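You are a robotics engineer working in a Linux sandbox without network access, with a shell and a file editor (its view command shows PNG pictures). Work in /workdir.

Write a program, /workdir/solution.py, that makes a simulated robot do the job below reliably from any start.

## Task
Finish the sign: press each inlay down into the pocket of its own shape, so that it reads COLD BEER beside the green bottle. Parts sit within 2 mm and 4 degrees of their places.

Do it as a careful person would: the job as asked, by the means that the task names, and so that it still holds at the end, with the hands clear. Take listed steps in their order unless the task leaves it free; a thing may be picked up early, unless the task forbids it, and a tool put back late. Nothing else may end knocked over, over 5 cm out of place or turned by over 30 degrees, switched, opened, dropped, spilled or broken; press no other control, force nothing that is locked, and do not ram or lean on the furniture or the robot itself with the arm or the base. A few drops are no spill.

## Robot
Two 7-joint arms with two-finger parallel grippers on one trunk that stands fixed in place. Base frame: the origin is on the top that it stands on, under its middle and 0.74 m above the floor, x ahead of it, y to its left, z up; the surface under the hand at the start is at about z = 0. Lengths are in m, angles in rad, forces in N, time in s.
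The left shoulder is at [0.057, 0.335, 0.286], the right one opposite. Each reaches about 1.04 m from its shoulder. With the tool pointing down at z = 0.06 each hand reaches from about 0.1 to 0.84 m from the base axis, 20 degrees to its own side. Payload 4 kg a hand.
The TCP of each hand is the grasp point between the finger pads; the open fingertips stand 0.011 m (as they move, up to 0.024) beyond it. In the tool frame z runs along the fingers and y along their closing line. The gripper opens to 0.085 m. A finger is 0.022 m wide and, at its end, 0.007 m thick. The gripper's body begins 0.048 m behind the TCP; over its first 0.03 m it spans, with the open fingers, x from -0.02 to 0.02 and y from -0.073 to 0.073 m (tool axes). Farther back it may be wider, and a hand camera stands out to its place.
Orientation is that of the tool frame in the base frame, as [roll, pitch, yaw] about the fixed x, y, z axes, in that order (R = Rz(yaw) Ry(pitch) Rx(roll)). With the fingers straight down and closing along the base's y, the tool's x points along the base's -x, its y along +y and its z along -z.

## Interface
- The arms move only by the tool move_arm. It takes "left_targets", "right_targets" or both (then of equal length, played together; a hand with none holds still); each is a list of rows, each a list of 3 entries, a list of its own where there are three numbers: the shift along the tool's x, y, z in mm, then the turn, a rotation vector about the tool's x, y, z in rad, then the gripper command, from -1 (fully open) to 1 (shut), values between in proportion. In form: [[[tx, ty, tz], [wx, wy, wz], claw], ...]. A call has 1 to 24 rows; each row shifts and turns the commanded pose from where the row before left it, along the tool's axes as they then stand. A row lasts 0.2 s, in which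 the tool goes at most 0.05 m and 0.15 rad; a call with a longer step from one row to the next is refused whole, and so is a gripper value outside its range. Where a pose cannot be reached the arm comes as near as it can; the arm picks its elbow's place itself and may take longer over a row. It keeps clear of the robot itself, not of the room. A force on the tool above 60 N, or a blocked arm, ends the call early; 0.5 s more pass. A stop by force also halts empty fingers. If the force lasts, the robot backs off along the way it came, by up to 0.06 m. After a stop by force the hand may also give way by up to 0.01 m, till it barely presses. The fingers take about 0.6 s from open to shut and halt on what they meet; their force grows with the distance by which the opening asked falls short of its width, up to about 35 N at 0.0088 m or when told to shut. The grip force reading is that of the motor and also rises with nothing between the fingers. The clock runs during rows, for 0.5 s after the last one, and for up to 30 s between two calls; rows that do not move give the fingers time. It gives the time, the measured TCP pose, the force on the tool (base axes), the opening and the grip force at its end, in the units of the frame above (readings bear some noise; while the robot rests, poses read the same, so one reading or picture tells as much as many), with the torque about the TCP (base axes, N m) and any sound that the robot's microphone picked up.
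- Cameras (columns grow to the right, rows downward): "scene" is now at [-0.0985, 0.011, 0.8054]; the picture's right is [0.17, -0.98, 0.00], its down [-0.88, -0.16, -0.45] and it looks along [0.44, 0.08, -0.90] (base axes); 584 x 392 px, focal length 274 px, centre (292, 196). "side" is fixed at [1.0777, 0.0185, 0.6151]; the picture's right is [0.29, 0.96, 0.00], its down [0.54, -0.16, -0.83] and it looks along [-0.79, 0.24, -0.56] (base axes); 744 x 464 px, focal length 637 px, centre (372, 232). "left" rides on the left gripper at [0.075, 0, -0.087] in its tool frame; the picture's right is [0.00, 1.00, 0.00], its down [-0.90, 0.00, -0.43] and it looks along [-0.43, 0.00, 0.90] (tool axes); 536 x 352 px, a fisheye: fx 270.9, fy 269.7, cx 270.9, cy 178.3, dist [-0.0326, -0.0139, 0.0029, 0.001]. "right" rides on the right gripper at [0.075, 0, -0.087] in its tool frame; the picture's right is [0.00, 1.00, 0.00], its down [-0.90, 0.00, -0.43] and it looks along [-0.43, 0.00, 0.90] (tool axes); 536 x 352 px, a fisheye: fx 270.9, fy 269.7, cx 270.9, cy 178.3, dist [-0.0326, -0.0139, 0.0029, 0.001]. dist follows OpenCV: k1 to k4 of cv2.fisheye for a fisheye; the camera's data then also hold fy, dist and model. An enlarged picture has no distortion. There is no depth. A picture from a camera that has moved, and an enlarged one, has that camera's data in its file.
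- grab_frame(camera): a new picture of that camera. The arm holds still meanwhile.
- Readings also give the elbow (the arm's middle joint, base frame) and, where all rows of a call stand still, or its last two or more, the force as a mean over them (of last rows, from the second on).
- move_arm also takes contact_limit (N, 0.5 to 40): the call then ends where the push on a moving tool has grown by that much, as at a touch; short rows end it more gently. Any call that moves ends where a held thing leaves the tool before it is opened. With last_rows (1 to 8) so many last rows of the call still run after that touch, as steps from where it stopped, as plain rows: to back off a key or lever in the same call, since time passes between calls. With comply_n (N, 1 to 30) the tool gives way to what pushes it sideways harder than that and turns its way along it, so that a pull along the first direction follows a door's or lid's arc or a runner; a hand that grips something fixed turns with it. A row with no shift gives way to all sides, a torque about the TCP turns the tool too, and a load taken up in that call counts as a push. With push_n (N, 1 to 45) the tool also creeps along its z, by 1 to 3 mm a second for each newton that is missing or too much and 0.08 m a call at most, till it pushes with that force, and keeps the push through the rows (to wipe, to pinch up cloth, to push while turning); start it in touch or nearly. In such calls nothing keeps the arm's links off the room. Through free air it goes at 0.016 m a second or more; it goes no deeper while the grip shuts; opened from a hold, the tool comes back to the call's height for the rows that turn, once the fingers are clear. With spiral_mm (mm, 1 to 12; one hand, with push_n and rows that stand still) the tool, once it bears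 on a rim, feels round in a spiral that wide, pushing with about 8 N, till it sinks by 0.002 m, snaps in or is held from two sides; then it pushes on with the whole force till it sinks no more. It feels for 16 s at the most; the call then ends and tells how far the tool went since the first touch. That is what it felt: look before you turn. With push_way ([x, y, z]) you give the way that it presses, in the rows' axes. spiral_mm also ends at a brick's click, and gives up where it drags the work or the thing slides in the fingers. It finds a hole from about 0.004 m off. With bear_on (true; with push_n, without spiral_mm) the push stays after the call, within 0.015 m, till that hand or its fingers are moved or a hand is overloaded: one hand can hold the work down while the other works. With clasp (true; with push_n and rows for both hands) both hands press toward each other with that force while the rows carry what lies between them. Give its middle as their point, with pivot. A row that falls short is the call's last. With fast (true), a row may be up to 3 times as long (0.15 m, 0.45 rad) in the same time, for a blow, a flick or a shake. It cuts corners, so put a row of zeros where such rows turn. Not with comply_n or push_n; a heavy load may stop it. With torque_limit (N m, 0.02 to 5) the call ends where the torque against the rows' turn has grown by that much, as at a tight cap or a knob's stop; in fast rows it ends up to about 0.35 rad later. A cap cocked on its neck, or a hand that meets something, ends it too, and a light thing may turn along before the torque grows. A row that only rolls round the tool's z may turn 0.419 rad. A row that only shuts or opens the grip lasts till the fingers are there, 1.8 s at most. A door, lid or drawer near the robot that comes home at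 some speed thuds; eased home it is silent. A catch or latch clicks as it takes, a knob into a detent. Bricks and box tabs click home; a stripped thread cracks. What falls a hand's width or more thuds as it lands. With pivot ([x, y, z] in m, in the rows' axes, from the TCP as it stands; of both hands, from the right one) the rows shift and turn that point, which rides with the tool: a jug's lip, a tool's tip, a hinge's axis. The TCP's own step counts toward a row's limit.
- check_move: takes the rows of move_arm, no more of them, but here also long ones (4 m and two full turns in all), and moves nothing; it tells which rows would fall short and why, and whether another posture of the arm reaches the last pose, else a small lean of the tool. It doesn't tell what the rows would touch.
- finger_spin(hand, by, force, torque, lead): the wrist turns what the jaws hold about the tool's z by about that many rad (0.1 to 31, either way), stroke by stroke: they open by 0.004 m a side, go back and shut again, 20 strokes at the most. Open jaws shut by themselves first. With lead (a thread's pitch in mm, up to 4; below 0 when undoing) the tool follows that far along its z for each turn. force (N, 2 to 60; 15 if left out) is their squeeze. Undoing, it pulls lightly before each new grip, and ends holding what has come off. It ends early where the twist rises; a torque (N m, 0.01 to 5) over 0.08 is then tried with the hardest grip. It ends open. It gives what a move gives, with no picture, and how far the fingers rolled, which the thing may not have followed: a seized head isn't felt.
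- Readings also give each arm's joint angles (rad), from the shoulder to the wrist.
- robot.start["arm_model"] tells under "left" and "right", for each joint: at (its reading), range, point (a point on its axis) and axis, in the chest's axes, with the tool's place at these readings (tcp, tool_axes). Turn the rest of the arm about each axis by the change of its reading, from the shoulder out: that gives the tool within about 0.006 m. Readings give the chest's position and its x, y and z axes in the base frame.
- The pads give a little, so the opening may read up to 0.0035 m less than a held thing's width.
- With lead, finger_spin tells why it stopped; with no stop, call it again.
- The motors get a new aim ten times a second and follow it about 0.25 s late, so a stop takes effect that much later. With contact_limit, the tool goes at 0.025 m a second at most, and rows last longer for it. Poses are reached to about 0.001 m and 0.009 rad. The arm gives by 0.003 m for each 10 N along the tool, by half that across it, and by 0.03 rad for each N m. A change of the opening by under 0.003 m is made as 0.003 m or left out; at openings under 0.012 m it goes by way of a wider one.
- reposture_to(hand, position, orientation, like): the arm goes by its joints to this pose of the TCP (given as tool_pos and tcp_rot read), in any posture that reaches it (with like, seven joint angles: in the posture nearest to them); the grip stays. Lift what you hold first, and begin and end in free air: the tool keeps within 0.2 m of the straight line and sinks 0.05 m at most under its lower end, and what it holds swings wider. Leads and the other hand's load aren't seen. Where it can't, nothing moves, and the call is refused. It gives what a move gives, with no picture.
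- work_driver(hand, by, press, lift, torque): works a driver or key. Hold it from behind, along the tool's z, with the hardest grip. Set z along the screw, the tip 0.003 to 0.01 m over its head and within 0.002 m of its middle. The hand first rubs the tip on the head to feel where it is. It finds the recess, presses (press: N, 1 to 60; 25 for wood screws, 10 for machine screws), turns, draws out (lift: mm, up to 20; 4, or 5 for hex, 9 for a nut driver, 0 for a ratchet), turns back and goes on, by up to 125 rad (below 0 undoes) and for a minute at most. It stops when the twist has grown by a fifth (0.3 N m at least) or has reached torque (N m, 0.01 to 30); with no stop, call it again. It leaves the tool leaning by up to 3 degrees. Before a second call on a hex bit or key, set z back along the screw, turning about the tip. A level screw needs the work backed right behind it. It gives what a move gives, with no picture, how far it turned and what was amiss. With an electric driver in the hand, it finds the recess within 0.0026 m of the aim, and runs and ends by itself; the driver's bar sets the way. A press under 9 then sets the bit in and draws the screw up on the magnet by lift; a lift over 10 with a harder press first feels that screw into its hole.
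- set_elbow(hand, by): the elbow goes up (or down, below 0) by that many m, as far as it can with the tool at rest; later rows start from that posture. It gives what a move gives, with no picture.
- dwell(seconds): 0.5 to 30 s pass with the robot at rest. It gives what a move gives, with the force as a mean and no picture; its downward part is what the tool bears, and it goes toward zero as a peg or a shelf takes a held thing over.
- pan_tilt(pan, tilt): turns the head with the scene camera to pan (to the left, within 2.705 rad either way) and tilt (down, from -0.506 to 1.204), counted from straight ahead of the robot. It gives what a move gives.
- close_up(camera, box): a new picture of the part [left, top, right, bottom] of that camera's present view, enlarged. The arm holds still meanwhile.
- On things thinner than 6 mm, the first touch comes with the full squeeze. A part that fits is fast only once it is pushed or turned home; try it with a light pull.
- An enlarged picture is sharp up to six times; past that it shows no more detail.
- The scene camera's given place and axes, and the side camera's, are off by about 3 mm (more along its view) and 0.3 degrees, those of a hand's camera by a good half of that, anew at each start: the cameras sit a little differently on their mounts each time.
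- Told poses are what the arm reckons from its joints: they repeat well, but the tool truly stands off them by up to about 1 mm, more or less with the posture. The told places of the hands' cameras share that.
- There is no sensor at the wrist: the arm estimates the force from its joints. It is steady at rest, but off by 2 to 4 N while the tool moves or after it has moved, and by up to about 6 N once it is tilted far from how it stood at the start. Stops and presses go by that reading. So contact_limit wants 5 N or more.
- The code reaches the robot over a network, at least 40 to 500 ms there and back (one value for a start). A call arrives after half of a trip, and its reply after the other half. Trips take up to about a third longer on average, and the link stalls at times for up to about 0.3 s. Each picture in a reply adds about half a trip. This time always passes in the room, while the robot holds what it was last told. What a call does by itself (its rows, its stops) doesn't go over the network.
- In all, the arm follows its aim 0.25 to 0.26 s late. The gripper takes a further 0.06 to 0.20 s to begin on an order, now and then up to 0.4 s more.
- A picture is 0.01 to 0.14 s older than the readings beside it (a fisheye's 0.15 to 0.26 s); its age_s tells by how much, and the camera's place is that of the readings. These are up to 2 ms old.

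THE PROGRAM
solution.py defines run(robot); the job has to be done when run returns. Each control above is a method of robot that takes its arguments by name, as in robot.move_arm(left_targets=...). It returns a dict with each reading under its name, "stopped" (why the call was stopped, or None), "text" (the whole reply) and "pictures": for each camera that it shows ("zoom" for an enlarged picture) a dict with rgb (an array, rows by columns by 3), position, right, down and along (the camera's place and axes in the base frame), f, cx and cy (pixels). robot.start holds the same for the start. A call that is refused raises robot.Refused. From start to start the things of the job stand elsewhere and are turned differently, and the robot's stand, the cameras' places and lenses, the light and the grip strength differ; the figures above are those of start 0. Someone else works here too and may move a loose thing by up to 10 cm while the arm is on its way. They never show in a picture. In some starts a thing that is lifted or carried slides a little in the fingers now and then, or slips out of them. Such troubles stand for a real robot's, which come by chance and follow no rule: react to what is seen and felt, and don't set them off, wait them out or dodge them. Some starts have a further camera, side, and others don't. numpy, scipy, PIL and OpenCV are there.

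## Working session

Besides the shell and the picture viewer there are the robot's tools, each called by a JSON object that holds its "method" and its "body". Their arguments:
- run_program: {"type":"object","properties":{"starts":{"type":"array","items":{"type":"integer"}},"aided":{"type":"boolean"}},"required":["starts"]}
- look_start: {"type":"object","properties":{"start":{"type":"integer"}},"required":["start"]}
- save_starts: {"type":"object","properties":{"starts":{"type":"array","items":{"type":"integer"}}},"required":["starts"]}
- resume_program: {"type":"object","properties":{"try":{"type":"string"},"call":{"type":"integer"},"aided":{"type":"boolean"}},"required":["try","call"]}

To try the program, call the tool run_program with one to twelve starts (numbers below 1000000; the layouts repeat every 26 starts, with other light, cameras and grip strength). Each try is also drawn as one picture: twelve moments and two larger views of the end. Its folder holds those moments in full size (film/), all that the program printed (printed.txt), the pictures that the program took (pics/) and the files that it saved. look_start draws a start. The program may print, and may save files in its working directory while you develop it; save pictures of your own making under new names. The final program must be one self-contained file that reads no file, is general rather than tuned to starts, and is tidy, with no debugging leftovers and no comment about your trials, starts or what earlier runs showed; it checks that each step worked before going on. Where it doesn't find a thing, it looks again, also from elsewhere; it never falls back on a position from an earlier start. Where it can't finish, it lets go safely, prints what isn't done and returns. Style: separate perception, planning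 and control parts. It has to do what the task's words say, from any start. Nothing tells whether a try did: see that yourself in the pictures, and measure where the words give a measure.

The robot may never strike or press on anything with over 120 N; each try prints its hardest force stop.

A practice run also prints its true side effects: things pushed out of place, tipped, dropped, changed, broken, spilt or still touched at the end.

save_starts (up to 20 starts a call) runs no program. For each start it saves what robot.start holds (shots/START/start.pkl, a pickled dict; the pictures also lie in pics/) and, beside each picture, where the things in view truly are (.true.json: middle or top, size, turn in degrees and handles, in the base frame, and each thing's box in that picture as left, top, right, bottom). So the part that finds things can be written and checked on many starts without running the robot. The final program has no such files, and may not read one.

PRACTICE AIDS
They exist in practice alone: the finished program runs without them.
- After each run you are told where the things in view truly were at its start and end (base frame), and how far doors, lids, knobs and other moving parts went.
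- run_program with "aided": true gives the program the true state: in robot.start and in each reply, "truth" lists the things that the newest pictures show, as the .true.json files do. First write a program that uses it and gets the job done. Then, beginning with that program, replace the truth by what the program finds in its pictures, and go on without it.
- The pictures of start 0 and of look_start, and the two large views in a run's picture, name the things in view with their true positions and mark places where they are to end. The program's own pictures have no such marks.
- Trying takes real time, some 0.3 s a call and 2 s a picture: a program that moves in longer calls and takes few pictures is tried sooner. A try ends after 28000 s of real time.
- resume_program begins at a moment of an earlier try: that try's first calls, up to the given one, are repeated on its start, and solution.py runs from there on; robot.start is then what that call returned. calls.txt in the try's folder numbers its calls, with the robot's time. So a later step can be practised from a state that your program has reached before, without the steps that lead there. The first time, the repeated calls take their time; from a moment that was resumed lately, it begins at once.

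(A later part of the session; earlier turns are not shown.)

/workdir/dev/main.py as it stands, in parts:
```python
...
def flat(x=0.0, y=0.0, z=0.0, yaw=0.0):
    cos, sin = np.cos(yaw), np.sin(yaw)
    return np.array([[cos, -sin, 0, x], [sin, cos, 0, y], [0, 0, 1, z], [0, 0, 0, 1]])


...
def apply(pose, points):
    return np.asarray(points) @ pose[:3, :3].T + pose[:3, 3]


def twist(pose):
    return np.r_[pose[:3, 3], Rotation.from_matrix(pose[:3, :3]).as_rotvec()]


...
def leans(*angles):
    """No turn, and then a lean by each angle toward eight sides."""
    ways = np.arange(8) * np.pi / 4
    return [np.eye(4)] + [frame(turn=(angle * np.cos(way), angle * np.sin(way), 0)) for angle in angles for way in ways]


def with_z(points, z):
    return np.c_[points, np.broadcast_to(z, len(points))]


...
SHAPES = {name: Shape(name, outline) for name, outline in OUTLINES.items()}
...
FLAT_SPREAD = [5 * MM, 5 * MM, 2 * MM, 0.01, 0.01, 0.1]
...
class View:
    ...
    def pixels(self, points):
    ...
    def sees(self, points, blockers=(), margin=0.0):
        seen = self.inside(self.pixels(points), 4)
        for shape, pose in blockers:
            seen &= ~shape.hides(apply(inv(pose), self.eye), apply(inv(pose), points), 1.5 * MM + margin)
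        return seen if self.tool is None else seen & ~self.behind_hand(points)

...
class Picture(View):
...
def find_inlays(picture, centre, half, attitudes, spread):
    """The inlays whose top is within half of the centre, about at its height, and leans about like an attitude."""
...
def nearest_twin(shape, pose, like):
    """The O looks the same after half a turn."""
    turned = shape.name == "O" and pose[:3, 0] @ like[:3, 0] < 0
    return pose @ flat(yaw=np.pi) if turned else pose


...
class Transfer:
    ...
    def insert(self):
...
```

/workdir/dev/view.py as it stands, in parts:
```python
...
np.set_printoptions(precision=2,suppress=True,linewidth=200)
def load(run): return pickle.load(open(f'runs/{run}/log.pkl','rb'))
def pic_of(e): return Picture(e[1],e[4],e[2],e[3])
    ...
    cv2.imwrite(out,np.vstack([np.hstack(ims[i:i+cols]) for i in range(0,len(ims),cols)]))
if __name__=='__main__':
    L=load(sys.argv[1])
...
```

```bash
cd /workdir; cat > dev/t15.py <<'E'
import sys,pickle,json,time,glob; sys.path.insert(0,'dev')
from main import *
np.set_printoptions(precision=3,suppress=True,linewidth=200)
for s in (5,8):
    L=pickle.load(open(f'runs/007_start{s}/log.pkl','rb'))
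    pic=Picture(L['all'],np.eye(4))
    F=find_inlays(pic,np.array([.285,.13,.018]),.42,leans(),FLAT_SPREAD)
    for th in L['truth']:
        if 'inlay' in th['name']:
            n='bottle' if 'bottle' in th['name'] else th['name'][7].upper()
            T=flat(*th['centre'][:2],.018,np.radians(th['yaw']))
            f=min(F,key=lambda f:norm(f.pose[:3,3]-T[:3,3]))
            print(s,n,f.shape.name,twist(inv(T)@nearest_twin(f.shape,f.pose,T)))
E
python3 dev/t15.py; cat dev/main.py dev/tail.py dev/exp3.py > solution.py; python3 -c "import solution"
```

```text
5 C C [ 0.001 -0.01  -0.001 -0.006 -0.     0.001]
5 O O [-0.005 -0.006 -0.001  0.     0.002  0.008]
5 L L [-0.011  0.002 -0.     0.001  0.001 -0.012]
5 D D [-0.008  0.001 -0.     0.001  0.001 -0.006]
5 B B [ 0.01   0.001 -0.     0.001 -0.004 -0.003]
5 E E [ 0.002  0.009 -0.     0.001 -0.001  0.016]
5 E E [-0.005 -0.009 -0.    -0.004  0.002 -0.006]
5 R R [ 0.008  0.001 -0.    -0.    -0.001 -0.006]
5 bottle bottle [ 0.009 -0.006  0.    -0.001  0.001  0.053]
8 C O [-0.001  0.    -0.    -0.002  0.001  0.017]
8 O O [-0.003 -0.    -0.001 -0.003  0.001 -0.014]
8 L L [ 0.001 -0.     0.     0.    -0.003 -0.004]
8 D D [-0.003 -0.001 -0.     0.001  0.    -0.001]
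8 B B [ 0.     0.002  0.    -0.001  0.001 -0.002]
8 E E [-0.002 -0.002 -0.    -0.001  0.     0.003]
8 E E [ 0.     0.002  0.     0.001 -0.002 -0.006]
8 R R [-0.001  0.003 -0.     0.     0.002 -0.004]
8 bottle bottle [ 0.003 -0.     0.001 -0.002 -0.001 -0.007]
```

{"method": "run_program", "body": {"starts": [7,8], "aided": true}}

```text
start 7: the program ran to its end; ended at 12228 s after 4454 calls; force stops 0; side effects: none; picture: runs/013_start7/film.png
truly, at the start (base frame, m): letter-c inlay middle [0.41, 0.154, 0.009], turned 104.0 degrees; letter-o inlay middle [0.122, 0.06, 0.009], turned -83.0 degrees; letter-l inlay middle [0.449, 0.269, 0.009], turned 137.0 degrees; letter-d inlay middle [0.338, -0.143, 0.009], turned 166.0 degrees; letter-b inlay middle [0.37, 0.347, 0.009], turned -124.0 degrees; letter-e inlay middle [0.302, -0.065, 0.009], turned -176.0 degrees; letter-e inlay middle [0.484, 0.18, 0.009], turned 136.0 degrees; letter-r inlay middle [0.175, -0.156, 0.009], turned 74.0 degrees; bottle-shaped inlay middle [0.236, 0.326, 0.009], turned 105.0 degrees; sign board middle [0.285, 0.13, 0.009], turned 90.0 degrees
truly, at the end (base frame, m): letter-c inlay middle [0.249, 0.027, 0.021], turned 90.0 degrees; letter-o inlay middle [0.249, 0.078, 0.021], turned 90.0 degrees; letter-l inlay middle [0.449, 0.269, 0.009], turned 137.0 degrees; letter-d inlay middle [0.254, -0.067, 0.009], turned -96.0 degrees; letter-b inlay middle [0.321, 0.027, 0.021], turned 90.0 degrees; letter-e inlay middle [0.321, 0.078, 0.021], turned 90.0 degrees; letter-e inlay middle [0.399, 0.083, 0.024], turned -143.0 degrees; letter-r inlay middle [0.322, 0.183, 0.021], turned 90.0 degrees; bottle-shaped inlay middle [0.285, 0.237, 0.021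], turned 90.0 degrees; handle hoop middle [0.185, -0.448, 0.041], turned 0.0 degrees
, ('R', 321, 183, 31, 90, 0.0), ('L', 366, 260, 45, -180, 0.06)] cpu 5
   found #1034 [('D', 254, -66, 18, -96, 0.0), ('C', 249, 28, 30, 90, 0.0), ('O', 250, 80, 30, 90, 0.0), ('L', 316, 85, 26, 0, 0.31)]
   INSPECT [211. -19.  30.] [('D', 254, -66, 17, -96, 0.0), ('C', 249, 28, 30, 90, 0.0), ('O', 250, 80, 30, 90, 0.0)] cpu 5
   found #1035 [('B', 320, 26, 32, 90, 0.02), ('E', 321, 77, 33, 90, 0.01), ('D', 254, -68, 20, -95, 0.01), ('L', 248, 26, 30, 106, 0.62)]
   INSPECT [361. -19.  30.] [('B', 321, 26, 33, 90, 0.0), ('E', 321, 76, 33, 90, 0.0), ('D', 254, -68, 19, -95, 0.0)] cpu 6
   found #1036 []
   INSPECT [ 66. 131.  30.] [] cpu 3
   found #1037 []
   INSPECT [506. 131.  30.] [] cpu 3
   check: right hand would fall short: row 8 (row 8: the arm would meet the other arm; short by 0.076 m and 0.122 rad; no clear posture reaches the last pose from here)
   no route right
   found #1038 []
   INSPECT [ 66. 281.  30.] [] cpu 4
   found #1039 [('L', 448, 269, 19, 137, 0.02)]
   INSPECT [506. 281.  30.] [('L', 448, 269, 18, 137, 0.0)] cpu 4
   found #1040 []
   INSPECT [ 66. -19.  30.] [] cpu 3
   found #1041 []
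   INSPECT [506. -19.  30.] [] cpu 3
   found #1042 []
   INSPECT [211. 431.  30.] [] cpu 3
   found #1043 []
   INSPECT [361. 431.  30.] [] cpu 4
   found #1044 [('D', 253, -69, 20, -96, 0.01)]
   INSPECT [ 211. -169.   30.] [('D', 253, -68, 19, -95, 0.0)] cpu 3
   found #1045 [('L', 267, -70, 28, 78, 0.53)]
   INSPECT [ 361. -169.   30.] [] cpu 4
   check: right hand would fall short: row 7, 8 (row 7: the arm would meet the other arm; short by 0.014 m and 0.017 rad; no clear posture reaches the last pose from here)
   no route right
   found #1046 []
   INSPECT [ 66. 431.  30.] [] cpu 4
   found #1047 []
   INSPECT [506. 431.  30.] [] cpu 3
   found #1048 []
   INSPECT [  66. -169.   30.] [] cpu 3
   found #1049 []
   INSPECT [ 506. -169.   30.] [] cpu 3
   found #1050 []
   INSPECT [ 211. -319.   30.] [] cpu 3
   found #1051 []
   INSPECT [ 361. -319.   30.] [] cpu 3
   check: left hand would fall short: row 8 (row 8: the arm would meet the other arm; short by 0.122 m and 0.192 rad; no clear posture reaches the last pose from here)
   no route left
   found #1052 []
   INSPECT [  66. -319.   30.] [] cpu 4
   found #1053 []
   INSPECT [ 506. -319.   30.] [] cpu 4
PLAN t=12216 left ('L', 1, 3.141592653589793) cost 1.5 at [366. 260.  45.] tilt 0.06 room 11.5
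   found #1054 []
the L is not where it was seen
Not done: L, D, E
clock 12227.7 cpu 3263

start 8: the program ran to its end; ended at 3958 s after 1635 calls; force stops 0; side effects: none; picture: runs/013_start8/film.png
truly, at the start (base frame, m): letter-c inlay middle [0.486, 0.219, 0.009], turned -75.0 degrees; letter-o inlay middle [0.197, -0.079, 0.009], turned -75.0 degrees; letter-l inlay middle [0.489, 0.34, 0.009], turned 26.0 degrees; letter-d inlay middle [0.464, -0.15, 0.009], turned -58.0 degrees; letter-b inlay middle [0.405, 0.273, 0.009], turned -7.0 degrees; letter-e inlay middle [0.429, -0.013, 0.009], turned -90.0 degrees; letter-e inlay middle [0.423, 0.077, 0.009], turned 35.0 degrees; letter-r inlay middle [0.332, -0.131, 0.009], turned 9.0 degrees; bottle-shaped inlay middle [0.104, 0.196, 0.009], turned 91.0 degrees; sign board middle [0.285, 0.13, 0.009], turned 90.0 degrees
truly, at the end (base frame, m): letter-c inlay middle [0.249, 0.025, 0.021], turned 90.0 degrees; letter-o inlay middle [0.248, 0.077, 0.021], turned -90.0 degrees; letter-l inlay middle [0.249, 0.13, 0.021], turned 90.0 degrees; letter-d inlay middle [0.249, 0.182, 0.021], turned 89.0 degrees; letter-b inlay middle [0.321, 0.025, 0.021], turned 90.0 degrees; letter-e inlay middle [0.32, 0.13, 0.021], turned 90.0 degrees; letter-e inlay middle [0.321, 0.078, 0.021], turned 90.0 degrees; letter-r inlay middle [0.321, 0.181, 0.021], turned 90.0 degrees; bottle-shaped inlay middle [0.32, 0.307, 0.017], turned -5.0 degrees; handle hoop middle [0.185, -0.448, 0.041], turned 0.0 degrees
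] [('D', 248, 181, 30, 89, 0.0)] cpu 3
   found #375 [('R', 321, 181, 31, 89, 0.01), ('bottle', 323, 310, 31, 80, 0.66)]
   INSPECT [360. 280.  30.] [('R', 321, 181, 31, 89, 0.0)] cpu 4
   found #376 [('O', 249, 76, 31, 90, 0.01), ('C', 249, 24, 31, 90, 0.01), ('L', 316, 79, 28, -3, 0.26), ('L', 315, 22, 30, -2, 0.52)]
   INSPECT [210. -20.  30.] [('O', 249, 76, 31, 90, 0.0), ('C', 249, 24, 31, 90, 0.0), ('L', 319, 87, 16, -1, 0.21)] cpu 4
   found #377 [('B', 321, 25, 31, 90, 0.0), ('E', 322, 77, 32, 90, 0.01), ('L', 248, 25, 29, 104, 0.62)]
   INSPECT [360. -20.  30.] [('B', 322, 25, 31, 90, 0.0), ('E', 322, 77, 32, 90, 0.0)] cpu 4
   found #378 []
   INSPECT [ 65. 130.  30.] [] cpu 2
   found #379 []
   INSPECT [505. 130.  30.] [] cpu 3
   check: right hand would fall short: row 8 (row 8: the arm would meet the other arm; short by 0.091 m and 0.14 rad; no clear posture reaches the last pose from here)
   no route right
   found #380 []
   INSPECT [ 65. 280.  30.] [] cpu 3
   found #381 []
   INSPECT [505. 280.  30.] [] cpu 3
   found #382 []
   INSPECT [ 65. -20.  30.] [] cpu 2
   found #383 []
   INSPECT [505. -20.  30.] [] cpu 3
   found #384 []
   INSPECT [210. 430.  30.] [] cpu 3
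   found #385 []
   INSPECT [360. 430.  30.] [] cpu 2
   found #386 []
   INSPECT [ 210. -170.   30.] [] cpu 3
   found #387 []
   INSPECT [ 360. -170.   30.] [] cpu 2
   check: right hand would fall short: row 7, 8 (row 7: the arm would meet the other arm; short by 0.02 m and 0.035 rad; no clear posture reaches the last pose from here)
   no route right
   found #388 []
   INSPECT [ 65. 430.  30.] [] cpu 3
   found #389 []
   INSPECT [505. 430.  30.] [] cpu 3
   check: left hand would fall short: row 8 (row 8: the arm would meet the other arm; short by 0.014 m and 0.035 rad; no clear posture reaches the last pose from here; it does with the tool turned by [-0.192, -0.192, 0.0] rad about the base axes)
   no route left
   found #390 []
   INSPECT [  65. -170.   30.] [] cpu 3
   found #391 []
   INSPECT [ 505. -170.   30.] [] cpu 2
   found #392 []
   INSPECT [ 210. -320.   30.] [] cpu 2
   found #393 []
   INSPECT [ 360. -320.   30.] [] cpu 3
   check: left hand would fall short: row 8 (row 8: the arm would meet the other arm; short by 0.125 m and 0.192 rad; no clear posture reaches the last pose from here)
   no route left
   found #394 []
   INSPECT [  65. -320.   30.] [] cpu 3
   found #395 []
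   INSPECT [ 505. -320.   30.] [] cpu 3
Not done: bottle
clock 3957.5 cpu 974
```

```bash
cd /workdir; grep -nE "DROP|PLAN|^the|INSPECT.*\(" runs/013_start7/printed.txt | cut -c1-220 | head -90
```

```text
4:PLAN t=49 left ('E', 0, 0) cost 0.0 at [484. 181.  18.] tilt 0.00 room 11.5
6:DROP E [370. 184.]
10:   INSPECT [385. 208.  30.] [('E', 390, 205, 39, 11, 0.32), ('C', 409, 154, 18, 104, 0.0), ('L', 448, 268, 21, 136, 0.0)] cpu 4
11:PLAN t=87 left ('E', 0, 3.141592653589793) cost 0.0 at [390. 205.  39.] tilt 0.32 room 11.5
13:PLAN t=93 left ('E', 0, 3.141592653589793) cost 0.0 at [302. -63.  18.] tilt 0.00 room 11.5
22:PLAN t=135 left ('B', 0, 0) cost 0.0 at [371. 348.  18.] tilt 0.00 room 11.5
24:DROP B [321. 110.]
28:   INSPECT [344. 121.  30.] [('E', 321, 80, 30, 90, 0.0), ('B', 334, 118, 36, 109, 0.0), ('C', 410, 155, 17, 104, 0.0)] cpu 4
30:   INSPECT [385. 209.  30.] [('E', 389, 207, 26, 8, 0.47), ('B', 333, 117, 37, 109, 0.0), ('C', 409, 154, 18, 104, 0.0), ('L', 448, 268, 22, 136, 0.05)] cpu 4
31:PLAN t=182 left ('E', 0, 3.141592653589793) cost 0.0 at [389. 207.  26.] tilt 0.47 room 6.5
33:DROP E [379.  54.]
37:   INSPECT [344. 121.  30.] [('E', 321, 79, 31, 90, 0.0), ('B', 333, 117, 38, 110, 0.0), ('C', 409, 154, 19, 104, 0.0)] cpu 3
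39:   INSPECT [211. 131.  30.] [('O', 121, 60, 17, 97, 0.0)] cpu 3
41:   INSPECT [361. 131.  30.] [('E', 321, 78, 31, 90, 0.0), ('B', 333, 117, 38, 110, 0.0), ('C', 409, 153, 20, 104, 0.0)] cpu 3
43:   INSPECT [211. 281.  30.] [('bottle', 236, 327, 17, 105, 0.0)] cpu 3
45:   INSPECT [361. 281.  30.] [('L', 448, 270, 19, 137, 0.0), ('L', 365, 261, 42, -179, 0.17)] cpu 3
47:   INSPECT [211. -19.  30.] [('O', 122, 61, 18, 97, 0.0)] cpu 3
49:   INSPECT [361. -19.  30.] [('E', 321, 77, 33, 90, 0.0)] cpu 3
51:   INSPECT [ 66. 131.  30.] [('O', 122, 60, 17, 97, 0.0)] cpu 3
53:   INSPECT [506. 131.  30.] [('C', 410, 153, 19, 104, 0.0)] cpu 3
59:   INSPECT [506. 281.  30.] [('L', 448, 269, 18, 137, 0.0)] cpu 3
61:   INSPECT [ 66. -19.  30.] [('O', 121, 59, 18, 97, 0.0)] cpu 3
65:   INSPECT [211. 431.  30.] [('bottle', 236, 329, 20, 105, 0.0)] cpu 3
69:   INSPECT [ 211. -169.   30.] [('R', 175, -156, 20, 75, 0.0)] cpu 3
71:   INSPECT [ 361. -169.   30.] [('D', 339, -142, 18, 166, 0.0)] cpu 3
80:   INSPECT [  66. -169.   30.] [('R', 174, -156, 19, 75, 0.0)] cpu 3
95:PLAN t=495 left ('L', 0, 0) cost 0.0 at [365. 261.  42.] tilt 0.17 room 11.5
97:the L is not where it was seen
100:   INSPECT [344. 121.  30.] [('E', 320, 79, 30, 90, 0.0), ('B', 333, 117, 38, 110, 0.0), ('C', 409, 154, 19, 104, 0.0)] cpu 3
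102:   INSPECT [211. 131.  30.] [('O', 122, 60, 17, 97, 0.0)] cpu 3
104:   INSPECT [361. 131.  30.] [('E', 321, 78, 31, 90, 0.0), ('B', 333, 117, 38, 110, 0.0), ('C', 409, 153, 20, 104, 0.0)] cpu 3
106:   INSPECT [211. 281.  30.] [('bottle', 236, 327, 17, 105, 0.0)] cpu 3
108:   INSPECT [361. 281.  30.] [('L', 448, 270, 19, 137, 0.08), ('L', 364, 261, 40, -179, 0.19)] cpu 3
110:   INSPECT [211. -19.  30.] [('O', 122, 61, 18, 97, 0.0)] cpu 4
112:   INSPECT [361. -19.  30.] [('E', 321, 77, 33, 90, 0.0)] cpu 3
114:   INSPECT [ 66. 131.  30.] [('O', 122, 60, 17, 97, 0.0)] cpu 3
116:   INSPECT [506. 131.  30.] [('C', 409, 153, 19, 104, 0.0)] cpu 3
122:   INSPECT [506. 281.  30.] [('L', 449, 269, 20, 136, 0.73)] cpu 3
124:   INSPECT [ 66. -19.  30.] [('O', 121, 59, 18, 97, 0.0)] cpu 4
128:   INSPECT [211. 431.  30.] [('bottle', 236, 329, 21, 105, 0.0)] cpu 4
132:   INSPECT [ 211. -169.   30.] [('R', 175, -156, 20, 75, 0.0)] cpu 3
134:   INSPECT [ 361. -169.   30.] [('D', 339, -141, 17, 166, 0.0)] cpu 3
142:   INSPECT [  66. -169.   30.] [('R', 174, -156, 19, 75, 0.0)] cpu 3
157:PLAN t=790 right ('L', 0, 3.141592653589793) cost 1.2 at [364. 261.  40.] tilt 0.19 room 11.5
159:the L is not where it was seen
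162:   INSPECT [344. 121.  30.] [('E', 321, 79, 31, 90, 0.0), ('B', 333, 117, 39, 110, 0.0), ('C', 409, 154, 19, 104, 0.0)] cpu 4
164:   INSPECT [211. 131.  30.] [('O', 121, 60, 17, 97, 0.0)] cpu 4
166:   INSPECT [361. 131.  30.] [('E', 321, 79, 31, 90, 0.0), ('B', 333, 117, 38, 110, 0.0), ('C', 409, 153, 20, 104, 0.0)] cpu 4
168:   INSPECT [211. 281.  30.] [('bottle', 236, 327, 17, 105, 0.0)] cpu 3
170:   INSPECT [361. 281.  30.] [('L', 447, 268, 14, 137, 0.22), ('L', 364, 261, 38, -180, 0.26)] cpu 5
172:   INSPECT [211. -19.  30.] [('O', 122, 61, 18, 97, 0.0)] cpu 4
174:   INSPECT [361. -19.  30.] [('E', 321, 77, 32, 90, 0.0)] cpu 3
176:   INSPECT [ 66. 131.  30.] [('O', 122, 60, 17, 97, 0.0)] cpu 3
178:   INSPECT [506. 131.  30.] [('C', 409, 153, 19, 104, 0.0)] cpu 3
184:   INSPECT [506. 281.  30.] [('L', 449, 269, 21, 136, 0.73)] cpu 3
186:   INSPECT [ 66. -19.  30.] [('O', 121, 59, 18, 97, 0.0)] cpu 4
190:   INSPECT [211. 431.  30.] [('bottle', 236, 329, 21, 105, 0.0)] cpu 3
194:   INSPECT [ 211. -169.   30.] [('R', 175, -157, 20, 75, 0.0)] cpu 3
196:   INSPECT [ 361. -169.   30.] [('D', 339, -142, 18, 166, 0.0)] cpu 3
221:PLAN t=1092 right ('L', 0, 0) cost 0.0 at [364. 261.  38.] tilt 0.26 room 11.5
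223:PLAN t=1101 right ('L', 0, 0) cost 0.0 at [370. 244.  50.] tilt 0.20 room 11.5
225:the L is not where it was seen
228:   INSPECT [344. 121.  30.] [('B', 334, 118, 36, 109, 0.0), ('E', 322, 80, 30, 90, 0.0), ('C', 410, 155, 18, 104, 0.0)] cpu 3
230:   INSPECT [211. 131.  30.] [('O', 121, 60, 17, 97, 0.0), ('L', 321, 73, 9, 1, 0.0)] cpu 3
232:   INSPECT [361. 131.  30.] [('E', 321, 78, 31, 90, 0.0), ('B', 333, 117, 38, 110, 0.0), ('C', 409, 153, 19, 104, 0.0)] cpu 3
234:   INSPECT [211. 281.  30.] [('bottle', 236, 327, 18, 105, 0.0)] cpu 3
236:   INSPECT [361. 281.  30.] [('L', 448, 270, 18, 137, 0.0), ('L', 365, 261, 42, -179, 0.18)] cpu 4
238:   INSPECT [211. -19.  30.] [('O', 122, 61, 18, 97, 0.0), ('L', 315, 85, 28, 2, 0.35)] cpu 4
240:   INSPECT [361. -19.  30.] [('E', 321, 77, 33, 90, 0.0)] cpu 3
242:   INSPECT [ 66. 131.  30.] [('O', 122, 60, 17, 97, 0.0)] cpu 3
244:   INSPECT [506. 131.  30.] [('C', 409, 153, 19, 104, 0.0)] cpu 3
250:   INSPECT [506. 281.  30.] [('L', 448, 269, 19, 137, 0.0)] cpu 3
252:   INSPECT [ 66. -19.  30.] [('O', 121, 59, 18, 97, 0.0)] cpu 3
256:   INSPECT [211. 431.  30.] [('bottle', 236, 329, 20, 105, 0.0)] cpu 3
260:   INSPECT [ 211. -169.   30.] [('R', 175, -156, 20, 75, 0.0)] cpu 3
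262:   INSPECT [ 361. -169.   30.] [('D', 339, -142, 18, 166, 0.0)] cpu 3
287:PLAN t=1390 left ('L', 1, 0) cost 1.5 at [365. 261.  42.] tilt 0.18 room 11.5
289:the L is not where it was seen
292:   INSPECT [344. 121.  30.] [('E', 321, 79, 31, 90, 0.0), ('B', 333, 117, 39, 110, 0.0), ('C', 409, 154, 19, 105, 0.0)] cpu 3
294:   INSPECT [211. 131.  30.] [('O', 121, 60, 17, 97, 0.0)] cpu 3
296:   INSPECT [361. 131.  30.] [('E', 321, 79, 31, 90, 0.0), ('B', 333, 117, 38, 110, 0.0), ('C', 409, 153, 20, 104, 0.0)] cpu 3
298:   INSPECT [211. 281.  30.] [('bottle', 236, 327, 18, 105, 0.0)] cpu 3
300:   INSPECT [361. 281.  30.] [('L', 448, 268, 15, 137, 0.21)] cpu 3
302:   INSPECT [211. -19.  30.] [('O', 122, 61, 18, 97, 0.0)] cpu 3
304:   INSPECT [361. -19.  30.] [('E', 321, 77, 33, 90, 0.0)] cpu 3
306:   INSPECT [ 66. 131.  30.] [('O', 122, 60, 17, 97, 0.0)] cpu 3
308:   INSPECT [506. 131.  30.] [('C', 410, 153, 19, 104, 0.0)] cpu 3
314:   INSPECT [506. 281.  30.] [('L', 449, 269, 20, 136, 0.74)] cpu 3
316:   INSPECT [ 66. -19.  30.] [('O', 121, 59, 18, 97, 0.0)] cpu 3
320:   INSPECT [211. 431.  30.] [('bottle', 236, 328, 20, 105, 0.0)] cpu 3
```

```bash
cd /workdir; grep -nE "DROP|PLAN|^the|INSPECT.*\(" runs/013_start8/printed.txt | cut -c1-200 | head -120 | tail -75
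```

```text
205:the left arm did not arrive (it fell short)
206:the left arm did not arrive (it fell short)
209:   INSPECT [336. -80.  30.] [('E', 336, -81, 18, -118, 0.0), ('R', 332, -131, 19, 9, 0.0)] cpu 4
213:   INSPECT [210. 130.  30.] [('L', 321, 67, 4, 0, 0.0)] cpu 3
215:   INSPECT [360. 130.  30.] [('E', 320, 77, 30, 90, 0.0)] cpu 3
221:   INSPECT [210. -20.  30.] [('O', 197, -79, 17, 105, 0.0), ('L', 312, 72, 39, -3, 0.31)] cpu 3
223:   INSPECT [360. -20.  30.] [('E', 337, -81, 18, -118, 0.0), ('E', 322, 77, 32, 90, 0.0)] cpu 4
227:   INSPECT [505. 130.  30.] [('C', 485, 219, 17, -75, 0.0)] cpu 3
233:   INSPECT [505. 280.  30.] [('C', 485, 218, 17, -75, 0.0), ('L', 488, 339, 18, 26, 0.0)] cpu 3
243:   INSPECT [ 210. -170.   30.] [('O', 198, -79, 17, 105, 0.0)] cpu 3
245:   INSPECT [ 360. -170.   30.] [('E', 336, -81, 17, -118, 0.0), ('R', 332, -131, 18, 9, 0.0), ('D', 464, -150, 16, -58, 0.11)] cpu 4
251:   INSPECT [505. 430.  30.] [('L', 488, 339, 17, 26, 0.0)] cpu 3
257:   INSPECT [ 505. -170.   30.] [('D', 464, -150, 18, -58, 0.0)] cpu 3
270:PLAN t=1254 right ('L', 1, 3.141592653589793) cost 1.5 at [312.  72.  39.] tilt 0.31 room 11.5
272:PLAN t=1261 right ('O', 0, 3.141592653589793) cost 0.0 at [198. -79.  17.] tilt 0.00 room 11.5
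274:DROP O [350.  60.]
278:   INSPECT [336. -80.  30.] [('E', 336, -81, 18, -118, 0.0), ('R', 332, -131, 18, 9, 0.0)] cpu 4
280:   INSPECT [365.  66.  30.] [('O', 347, 61, 53, 60, 0.23), ('L', 381, 41, 36, 80, 0.22)] cpu 4
286:   INSPECT [360. 130.  30.] [('O', 346, 61, 52, 60, 0.23)] cpu 3
294:   INSPECT [360. -20.  30.] [('E', 336, -81, 17, -118, 0.0), ('O', 347, 61, 53, 60, 0.23), ('L', 379, 31, 29, 77, 0.51)] cpu 4
298:   INSPECT [505. 130.  30.] [('C', 485, 219, 18, -75, 0.0)] cpu 3
304:   INSPECT [505. 280.  30.] [('C', 485, 219, 17, -75, 0.0), ('L', 489, 340, 18, 26, 0.0)] cpu 3
316:   INSPECT [ 360. -170.   30.] [('E', 336, -81, 17, -118, 0.0), ('R', 332, -131, 18, 9, 0.0), ('D', 464, -150, 17, -58, 0.2)] cpu 3
322:   INSPECT [505. 430.  30.] [('L', 488, 339, 17, 26, 0.0)] cpu 3
328:   INSPECT [ 505. -170.   30.] [('D', 464, -150, 18, -58, 0.0)] cpu 3
341:PLAN t=1565 left ('O', 0, 0) cost 0.0 at [347.  61.  53.] tilt 0.23 room 11.5
350:PLAN t=1596 left ('L', 0, 0) cost 0.0 at [379.  31.  29.] tilt 0.51 room 11.5
352:the L is not where it was seen
355:   INSPECT [336. -80.  30.] [('E', 337, -82, 21, -118, 0.0), ('R', 332, -131, 19, 9, 0.0)] cpu 3
359:   INSPECT [380.  44.  30.] [('E', 321, 79, 29, 90, 0.0), ('B', 382, 43, 28, 79, 0.51), ('L', 338, -75, 25, -120, 0.07)] cpu 4
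361:   INSPECT [210. 130.  30.] [('O', 248, 78, 29, 90, 0.0), ('L', 321, 70, 7, 0, 0.0)] cpu 3
363:   INSPECT [360. 130.  30.] [('E', 321, 78, 30, 90, 0.0), ('B', 382, 42, 29, 79, 0.52)] cpu 3
369:   INSPECT [210. -20.  30.] [('O', 249, 77, 31, 90, 0.0), ('L', 321, 89, 15, -1, 0.21)] cpu 3
371:   INSPECT [360. -20.  30.] [('E', 337, -81, 18, -118, 0.0), ('E', 322, 77, 32, 90, 0.0), ('B', 383, 41, 30, 80, 0.52)] cpu 4
375:   INSPECT [505. 130.  30.] [('C', 485, 219, 18, -75, 0.0)] cpu 3
381:   INSPECT [505. 280.  30.] [('C', 485, 219, 17, -75, 0.0), ('L', 489, 339, 18, 26, 0.0)] cpu 3
393:   INSPECT [ 360. -170.   30.] [('E', 336, -81, 17, -118, 0.0), ('R', 332, -131, 19, 9, 0.0), ('D', 464, -150, 18, -58, 0.0)] cpu 3
399:   INSPECT [505. 430.  30.] [('L', 488, 339, 17, 26, 0.0)] cpu 3
405:   INSPECT [ 505. -170.   30.] [('D', 464, -149, 18, -58, 0.0)] cpu 3
416:PLAN t=1897 right ('B', 0, 0) cost 0.0 at [383.  41.  30.] tilt 0.52 room 9.5
425:PLAN t=1929 right ('D', 0, 3.141592653589793) cost 0.0 at [ 464. -149.   18.] tilt 0.00 room 11.5
427:DROP D [190. 107.]
431:   INSPECT [336. -80.  30.] [('E', 336, -81, 18, -118, 0.0), ('R', 332, -131, 18, 9, 0.0), ('B', 321, 26, 30, 90, 0.0)] cpu 4
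433:   INSPECT [189. 116.  30.] [('D', 185, 115, 28, 61, 0.42), ('O', 249, 77, 29, 90, 0.0)] cpu 3
437:   INSPECT [210. 130.  30.] [('D', 185, 115, 28, 61, 0.42), ('O', 248, 78, 29, 90, 0.0), ('L', 322, 70, 6, 0, 0.0)] cpu 4
439:   INSPECT [360. 130.  30.] [('E', 321, 78, 30, 90, 0.0), ('B', 321, 26, 30, 90, 0.0)] cpu 3
445:   INSPECT [210. -20.  30.] [('O', 249, 77, 31, 90, 0.0), ('L', 320, 87, 16, -1, 0.22)] cpu 3
447:   INSPECT [360. -20.  30.] [('E', 336, -81, 16, -118, 0.0), ('B', 322, 25, 31, 90, 0.0), ('E', 322, 77, 32, 90, 0.0)] cpu 4
451:   INSPECT [505. 130.  30.] [('C', 485, 219, 17, -75, 0.0)] cpu 3
457:   INSPECT [505. 280.  30.] [('C', 485, 219, 17, -75, 0.0), ('L', 489, 339, 18, 26, 0.0)] cpu 3
469:   INSPECT [ 360. -170.   30.] [('E', 336, -80, 17, -118, 0.0), ('R', 332, -131, 19, 9, 0.0)] cpu 3
475:   INSPECT [505. 430.  30.] [('L', 488, 339, 17, 26, 0.0)] cpu 3
492:PLAN t=2244 right ('D', 0, 0) cost 0.0 at [185. 115.  28.] tilt 0.42 room 11.5
501:PLAN t=2289 right ('E', 0, 0) cost 0.0 at [336. -80.  17.] tilt 0.00 room 11.5
503:DROP E [277. 172.]
509:   INSPECT [298. 175.  30.] [('E', 321, 78, 30, 90, 0.0), ('E', 284, 168, 45, 115, 0.39), ('O', 248, 78, 30, 90, 0.0)] cpu 3
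511:   INSPECT [210. 130.  30.] [('O', 248, 78, 29, 90, 0.0), ('E', 284, 168, 44, 115, 0.41), ('L', 322, 68, 5, 2, 0.1)] cpu 4
513:   INSPECT [360. 130.  30.] [('E', 321, 78, 30, 90, 0.0), ('E', 284, 168, 43, 115, 0.4), ('B', 321, 25, 30, 90, 0.0)] cpu 4
519:   INSPECT [210. -20.  30.] [('O', 249, 77, 31, 90, 0.0), ('L', 319, 90, 16, 1, 0.0)] cpu 3
521:   INSPECT [360. -20.  30.] [('B', 322, 25, 32, 90, 0.0), ('E', 322, 77, 32, 90, 0.0)] cpu 3
525:   INSPECT [505. 130.  30.] [('C', 485, 219, 17, -75, 0.0)] cpu 3
531:   INSPECT [505. 280.  30.] [('C', 485, 218, 17, -75, 0.0), ('L', 489, 339, 18, 26, 0.0)] cpu 3
543:   INSPECT [ 360. -170.   30.] [('R', 332, -131, 18, 9, 0.0)] cpu 3
549:   INSPECT [505. 430.  30.] [('L', 488, 339, 17, 26, 0.0)] cpu 3
566:PLAN t=2604 left ('E', 0, 0) cost 0.0 at [284. 168.  43.] tilt 0.40 room 11.5
575:PLAN t=2635 left ('C', 0, 0) cost 0.0 at [485. 218.  17.] tilt 0.00 room 11.5
577:DROP C [304. 103.]
583:   INSPECT [210. 130.  30.] [('D', 249, 182, 29, 89, 0.05), ('O', 248, 77, 29, 90, 0.0), ('C', 304, 101, 47, 103, 0.0)] cpu 3
585:   INSPECT [360. 130.  30.] [('C', 302, 102, 45, 103, 0.0), ('E', 320, 130, 30, 90, 0.0), ('L', 322, 78, 26, 91, 0.24), ('B', 321, 26, 30, 90, 0.0)] cpu 4
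587:   INSPECT [210. 280.  30.] [('D', 249, 182, 29, 89, 0.0)] cpu 3
591:   INSPECT [210. -20.  30.] [('O', 249, 76, 31, 90, 0.0)] cpu 3
593:   INSPECT [360. -20.  30.] [('B', 322, 25, 31, 90, 0.0), ('L', 319, 86, 16, 87, 0.16)] cpu 3
603:   INSPECT [505. 280.  30.] [('L', 488, 339, 18, 26, 0.0)] cpu 3
615:   INSPECT [ 360. -170.   30.] [('R', 332, -131, 19, 9, 0.0)] cpu 3
621:   INSPECT [505. 430.  30.] [('L', 488, 339, 17, 27, 0.0)] cpu 3
```

```bash
cd /workdir; head -12 runs/013_start8/printed.txt | cut -c1-420; echo ...; grep -nE "DROP|PLAN|^the|bottle|!!" runs/013_start8/printed.txt | cut -c1-260 | head -40;  sed -n 196,207p runs/013_start8/printed.txt | cut -c1-300
```

```text
mount [-1.6 -0.8  0.5 -0.7 -1.2 -0.4] board [ 284.9  129.9   18.     0.     0.  1570. ] [array([-0. , -0. , -0. ,  0.9, -0.7,  0.2]), array([ 0. ,  0. ,  0. ,  3. , -0.6, -0.2])]
mount [ 0.5 -0.7 -2.2 -0.8  0.1  0. ] board [ 284.9  130.5   18.     0.     0.  1568.8] [array([-0. , -0. , -0.1,  2.1,  0.3, -0.3]), array([0. , 0. , 0.1, 0.4, 0.5, 0.3])]
   found #4 [('bottle', 104, 197, 18, 91, 0.0), ('E', 422, 77, 18, 35, 0.0), ('E', 428, -13, 18, -90, 0.0), ('B', 405, 274, 18, -7, 0.0), ('O', 197, -78, 17, 104, 0.0), ('R', 331, -130, 18, 9, 0.0), ('D', 463, -148, 18, -58, 0.0), ('C', 486, 219, 18, -74, 0.0), ('L', 490, 340, 18, 26, 0.0)]
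PLAN t=45 right ('bottle', 0, 0) cost 0.0 at [104. 197.  18.] tilt 0.00 room 11.5
   fit bottle [-0.   0.  -0.   0.  -0.1  0. ] sup 0.96 #6
DROP bottle [309. 276.]
dropped on purpose
   found #7 [('E', 422, 77, 18, 35, 0.0), ('E', 428, -13, 18, -90, 0.0), ('B', 405, 274, 18, -7, 0.0), ('O', 197, -78, 17, 104, 0.0), ('R', 331, -130, 18, 9, 0.0), ('D', 463, -148, 18, -58, 0.0), ('C', 486, 219, 18, -75, 0.0), ('bottle', 327, 308, 18, 84, 0.0), ('L', 490, 340, 18, 26, 0.0)]
   found #8 [('B', 404, 273, 19, -7, 0.01), ('C', 485, 218, 18, -74, 0.05), ('L', 489, 339, 18, 26, 0.02)]
   INSPECT [405. 274.  30.] [('B', 404, 273, 19, -7, 0.0), ('C', 485, 218, 17, -75, 0.0), ('L', 489, 339, 18, 26, 0.0)] cpu 3
   found #9 [('B', 404, 273, 19, -7, 0.05), ('bottle', 321, 310, 26, 81, 0.7)]
   INSPECT [327. 308.  30.] [('B', 404, 273, 18, -7, 0.0)] cpu 3
...
3:   found #4 [('bottle', 104, 197, 18, 91, 0.0), ('E', 422, 77, 18, 35, 0.0), ('E', 428, -13, 18, -90, 0.0), ('B', 405, 274, 18, -7, 0.0), ('O', 197, -78, 17, 104, 0.0), ('R', 331, -130, 18, 9, 0.0), ('D', 463, -148, 18, -58, 0.0), ('C', 486, 219, 18, -74, 0.
4:PLAN t=45 right ('bottle', 0, 0) cost 0.0 at [104. 197.  18.] tilt 0.00 room 11.5
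5:   fit bottle [-0.   0.  -0.   0.  -0.1  0. ] sup 0.96 #6
6:DROP bottle [309. 276.]
8:   found #7 [('E', 422, 77, 18, 35, 0.0), ('E', 428, -13, 18, -90, 0.0), ('B', 405, 274, 18, -7, 0.0), ('O', 197, -78, 17, 104, 0.0), ('R', 331, -130, 18, 9, 0.0), ('D', 463, -148, 18, -58, 0.0), ('C', 486, 219, 18, -75, 0.0), ('bottle', 327, 308, 18, 84, 0.
11:   found #9 [('B', 404, 273, 19, -7, 0.05), ('bottle', 321, 310, 26, 81, 0.7)]
19:   found #13 [('B', 404, 273, 19, -7, 0.01), ('bottle', 323, 310, 25, 87, 0.69)]
71:PLAN t=336 right ('E', 0, 3.141592653589793) cost 0.0 at [432. -15.  23.] tilt 0.00 room 11.5
73:DROP E [312. -14.]
75:   found #36 [('E', 422, 77, 18, 35, 0.0), ('B', 405, 274, 18, -7, 0.0), ('E', 336, -80, 18, -117, 0.0), ('O', 197, -78, 17, 104, 0.0), ('R', 331, -130, 18, 9, 0.0), ('D', 463, -148, 18, -58, 0.0), ('O', 486, 219, 18, 105, 0.0), ('bottle', 327, 308, 18, 83,
76:   found #37 [('B', 404, 273, 19, -7, 0.01), ('C', 485, 219, 18, -74, 0.06), ('L', 488, 336, 31, 26, 0.16), ('bottle', 334, 309, 31, 80, 0.63)]
80:   found #39 [('B', 404, 273, 18, -7, 0.03), ('bottle', 319, 311, 30, 86, 0.78)]
88:   found #43 [('B', 404, 272, 19, -7, 0.07), ('bottle', 322, 310, 24, 87, 0.72)]
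140:PLAN t=643 left ('E', 0, 0) cost 0.0 at [427.  74.  25.] tilt 0.00 room 11.5
149:PLAN t=676 left ('B', 0, 3.141592653589793) cost 0.0 at [405. 273.  19.] tilt 0.00 room 11.5
151:DROP B [332.  47.]
153:   found #72 [('E', 327, 79, 19, 90, 0.01), ('E', 336, -80, 18, -117, 0.0), ('O', 197, -78, 17, 105, 0.0), ('R', 331, -130, 18, 9, 0.0), ('D', 463, -148, 18, -58, 0.0), ('O', 485, 219, 18, 105, 0.0), ('L', 490, 340, 18, 26, 0.0), ('bottle', 319, 309, 17, 8
156:   found #74 [('bottle', 321, 311, 29, 81, 0.72)]
164:   found #78 [('bottle', 323, 310, 24, 87, 0.73)]
204:   !! 970.7 ['left hand out of reach, approached as far as the arm can: row 19 (row 19: the arm would meet the other arm; short by 0.004 m and 0.0 rad)']
205:the left arm did not arrive (it fell short)
206:the left arm did not arrive (it fell short)
207:   found #95 [('E', 327, 79, 19, 90, 0.01), ('E', 336, -80, 18, -117, 0.0), ('O', 197, -78, 17, 104, 0.0), ('R', 331, -130, 18, 9, 0.0), ('D', 463, -148, 18, -58, 0.0), ('O', 485, 219, 18, 105, 0.0), ('bottle', 327, 308, 18, 83, 0.0), ('L', 490, 340, 18, 2
210:   found #97 [('bottle', 318, 311, 28, 86, 0.79)]
218:   found #101 [('bottle', 322, 310, 30, 80, 0.66)]
270:PLAN t=1254 right ('L', 1, 3.141592653589793) cost 1.5 at [312.  72.  39.] tilt 0.31 room 11.5
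272:PLAN t=1261 right ('O', 0, 3.141592653589793) cost 0.0 at [198. -79.  17.] tilt 0.00 room 11.5
274:DROP O [350.  60.]
276:   found #126 [('E', 336, -80, 18, -117, 0.0), ('R', 331, -130, 18, 9, 0.0), ('D', 463, -148, 18, -58, 0.0), ('O', 486, 219, 18, 105, 0.0), ('L', 490, 340, 18, 26, 0.0), ('L', 365, 66, 18, -115, 0.0), ('bottle', 319, 309, 17, 84, 0.0), ('E', 328, 80, 19, 9
281:   found #129 [('bottle', 320, 311, 27, 81, 0.71)]
289:   found #133 [('bottle', 322, 310, 29, 80, 0.69)]
341:PLAN t=1565 left ('O', 0, 0) cost 0.0 at [347.  61.  53.] tilt 0.23 room 11.5
350:PLAN t=1596 left ('L', 0, 0) cost 0.0 at [379.  31.  29.] tilt 0.51 room 11.5
352:the L is not where it was seen
353:   found #162 [('E', 328, 80, 19, 90, 0.01), ('E', 336, -80, 18, -117, 0.0), ('O', 254, 80, 18, 90, 0.0), ('R', 331, -130, 18, 9, 0.0), ('D', 463, -148, 18, -58, 0.0), ('O', 486, 219, 18, 105, 0.0), ('bottle', 324, 309, 18, 79, 0.0), ('L', 490, 340, 18, 26
356:   found #164 [('bottle', 321, 311, 29, 81, 0.73)]
366:   found #169 [('bottle', 324, 309, 30, 81, 0.7)]
416:PLAN t=1897 right ('B', 0, 0) cost 0.0 at [383.  41.  30.] tilt 0.52 room 9.5
425:PLAN t=1929 right ('D', 0, 3.141592653589793) cost 0.0 at [ 464. -149.   18.] tilt 0.00 room 11.5
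427:DROP D [190. 107.]
   found #92 [('L', 488, 339, 18, 26, 0.02)]
   INSPECT [505. 430.  30.] [('L', 488, 339, 17, 27, 0.0)] cpu 3
   check: left hand would fall short: row 8 (row 8: the arm would meet the other arm; short by 0.012 m and 0.017 rad; no clear posture reaches the last pose from here; it does with the tool turned by [-0.192, -0.192, 0.0] rad about the base axes)
   no route left
   found #93 []
   INSPECT [  65. -170.   30.] [] cpu 3
   found #94 [('D', 464, -149, 18, -58, 0.02)]
   INSPECT [ 505. -170.   30.] [('D', 464, -149, 18, -58, 0.0)] cpu 4
   !! 970.7 ['left hand out of reach, approached as far as the arm can: row 19 (row 19: the arm would meet the other arm; short by 0.004 m and 0.0 rad)']
the left arm did not arrive (it fell short)
the left arm did not arrive (it fell short)
   found #95 [('E', 327, 79, 19, 90, 0.01), ('E', 336, -80, 18, -117, 0.0), ('O', 197, -78, 17, 104, 0.0), ('R', 331, -130, 18, 9, 0.0), ('D', 463, -148, 18, -58, 0.0), ('O', 485, 219, 18, 105, 0.0), ('bottle', 327, 308, 18, 83, 0.0), ('L', 490, 340, 18, 26, 0.0)]
```

```bash
cd /workdir; cat > dev/view2.py <<'E'
import sys,pickle; sys.path.insert(0,'dev')
from main import *
np.set_printoptions(precision=2,suppress=True,linewidth=200)
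def load(run): return pickle.load(open(f'runs/{run}/log.pkl','rb'))
def pic_of(e): return Picture(e[1],e[4],e[2],e[3])
def draw(e,label='',found=None):
    pic=pic_of(e); im=np.zeros((540,584,3),np.uint8); src=e[1]['rgb'][:540,:584,::-1]; im[:src.shape[0],:src.shape[1]]=src
    for n,p in (e[5][4] if found is None else found):
        sh=SHAPES[n]; P=apply(p,with_z(sh.points,0)); q=pic.pixels(P); s=pic.sees(P)
        for a,ss in zip(q[::2],s[::2]): cv2.circle(im,tuple(np.int32(a*16)),12,(0,0,255) if ss else (255,0,0),-1,cv2.LINE_AA,4)
    cv2.putText(im,label,(5,20),0,0.6,(255,255,255)); return im
def sheet(ims,cols=3,out='m1.png'):
    ims=ims+[np.zeros_like(ims[0])]*(-len(ims)%cols)
    cv2.imwrite(out,np.vstack([np.hstack(ims[i:i+cols]) for i in range(0,len(ims),cols)]))
if __name__=='__main__':
    L=load(sys.argv[1]); sheet([draw(L[int(i)],i) for i in sys.argv[2:]])
E
sed -n 36,50p runs/013_start7/printed.txt | cut -c1-200
```

```text
   found #25 [('E', 320, 79, 30, 90, 0.03), ('B', 333, 117, 38, 110, 0.0), ('C', 409, 154, 19, 103, 0.09)]
   INSPECT [344. 121.  30.] [('E', 321, 79, 31, 90, 0.0), ('B', 333, 117, 38, 110, 0.0), ('C', 409, 154, 19, 104, 0.0)] cpu 3
   found #26 [('O', 122, 61, 19, 97, 0.02), ('L', 315, 80, 30, 4, 0.34)]
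   INSPECT [211. 131.  30.] [('O', 121, 60, 17, 97, 0.0)] cpu 3
   found #27 [('E', 320, 78, 30, 90, 0.02), ('B', 333, 117, 36, 110, 0.03), ('C', 409, 153, 20, 104, 0.01)]
   INSPECT [361. 131.  30.] [('E', 321, 78, 31, 90, 0.0), ('B', 333, 117, 38, 110, 0.0), ('C', 409, 153, 20, 104, 0.0)] cpu 3
   found #28 [('bottle', 235, 327, 17, 105, 0.06)]
   INSPECT [211. 281.  30.] [('bottle', 236, 327, 17, 105, 0.0)] cpu 3
   found #29 [('L', 448, 270, 19, 137, 0.01), ('L', 364, 261, 38, -180, 0.3)]
   INSPECT [361. 281.  30.] [('L', 448, 270, 19, 137, 0.0), ('L', 365, 261, 42, -179, 0.17)] cpu 3
   found #30 [('O', 122, 61, 18, 97, 0.01)]
   INSPECT [211. -19.  30.] [('O', 122, 61, 18, 97, 0.0)] cpu 3
   found #31 [('E', 321, 77, 33, 90, 0.0)]
   INSPECT [361. -19.  30.] [('E', 321, 77, 33, 90, 0.0)] cpu 3
   found #32 [('O', 122, 60, 17, 97, 0.01)]
```

```bash
cd /workdir; python3 - <<'E'
import sys; sys.path.insert(0,'dev')
from view2 import *
A=load('013_start7'); B=load('013_start8')
print([t for t in A[27][5][5] if 'letter-e' in t['name']], [t for t in B[9][5][5] if 'bottle' in t['name']])
ims=[draw(A[i],'7:%d'%i) for i in (26,27,29)]+[draw(B[i],'8:%d'%i) for i in (9,13,127+1)]
sheet(ims)
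# keep a smaller copy
pickle.dump([e for e in A[:330] if e[0]=='find']+[e for e in A[330:] if e[0]=='find' and e[5][4]][::6],open('dev/t7.pkl','wb'))
pickle.dump([e for e in B if e[0]=='find'],open('dev/t8.pkl','wb'))
E
ls -la dev/*.pkl runs/013_start7/log.pkl; df -h . | tail -1
```

```text
[{'name': 'letter-e inlay', 'centre': [0.321, 0.079, 0.021], 'size': [0.038, 0.048, 0.018], 'yaw': 90.0, 'tilt': 0, 'foot_top_z': [0.012, 0.03]}, {'name': 'letter-e inlay', 'centre': [0.399, 0.083, 0.024], 'size': [0.038, 0.048, 0.018], 'yaw': -143.0, 'tilt': 90, 'foot_top_z': [0.0, 0.048]}] [{'name': 'bottle-shaped inlay', 'centre': [0.32, 0.307, 0.017], 'size': [0.034, 0.12, 0.018], 'yaw': -5.0, 'tilt': 90, 'foot_top_z': [0.0, 0.034]}]
-rw-r--r-- 1 agent agent      1775 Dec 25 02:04 dev/ba.pkl
-rw-r--r-- 1 agent agent 310140554 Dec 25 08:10 dev/t7.pkl
-rw-r--r-- 1 agent agent 293345900 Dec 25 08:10 dev/t8.pkl
-rw-r--r-- 1 agent agent 884993116 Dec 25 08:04 runs/013_start7/log.pkl
/dev/vda        252G  5.4G   76G   7% /
```

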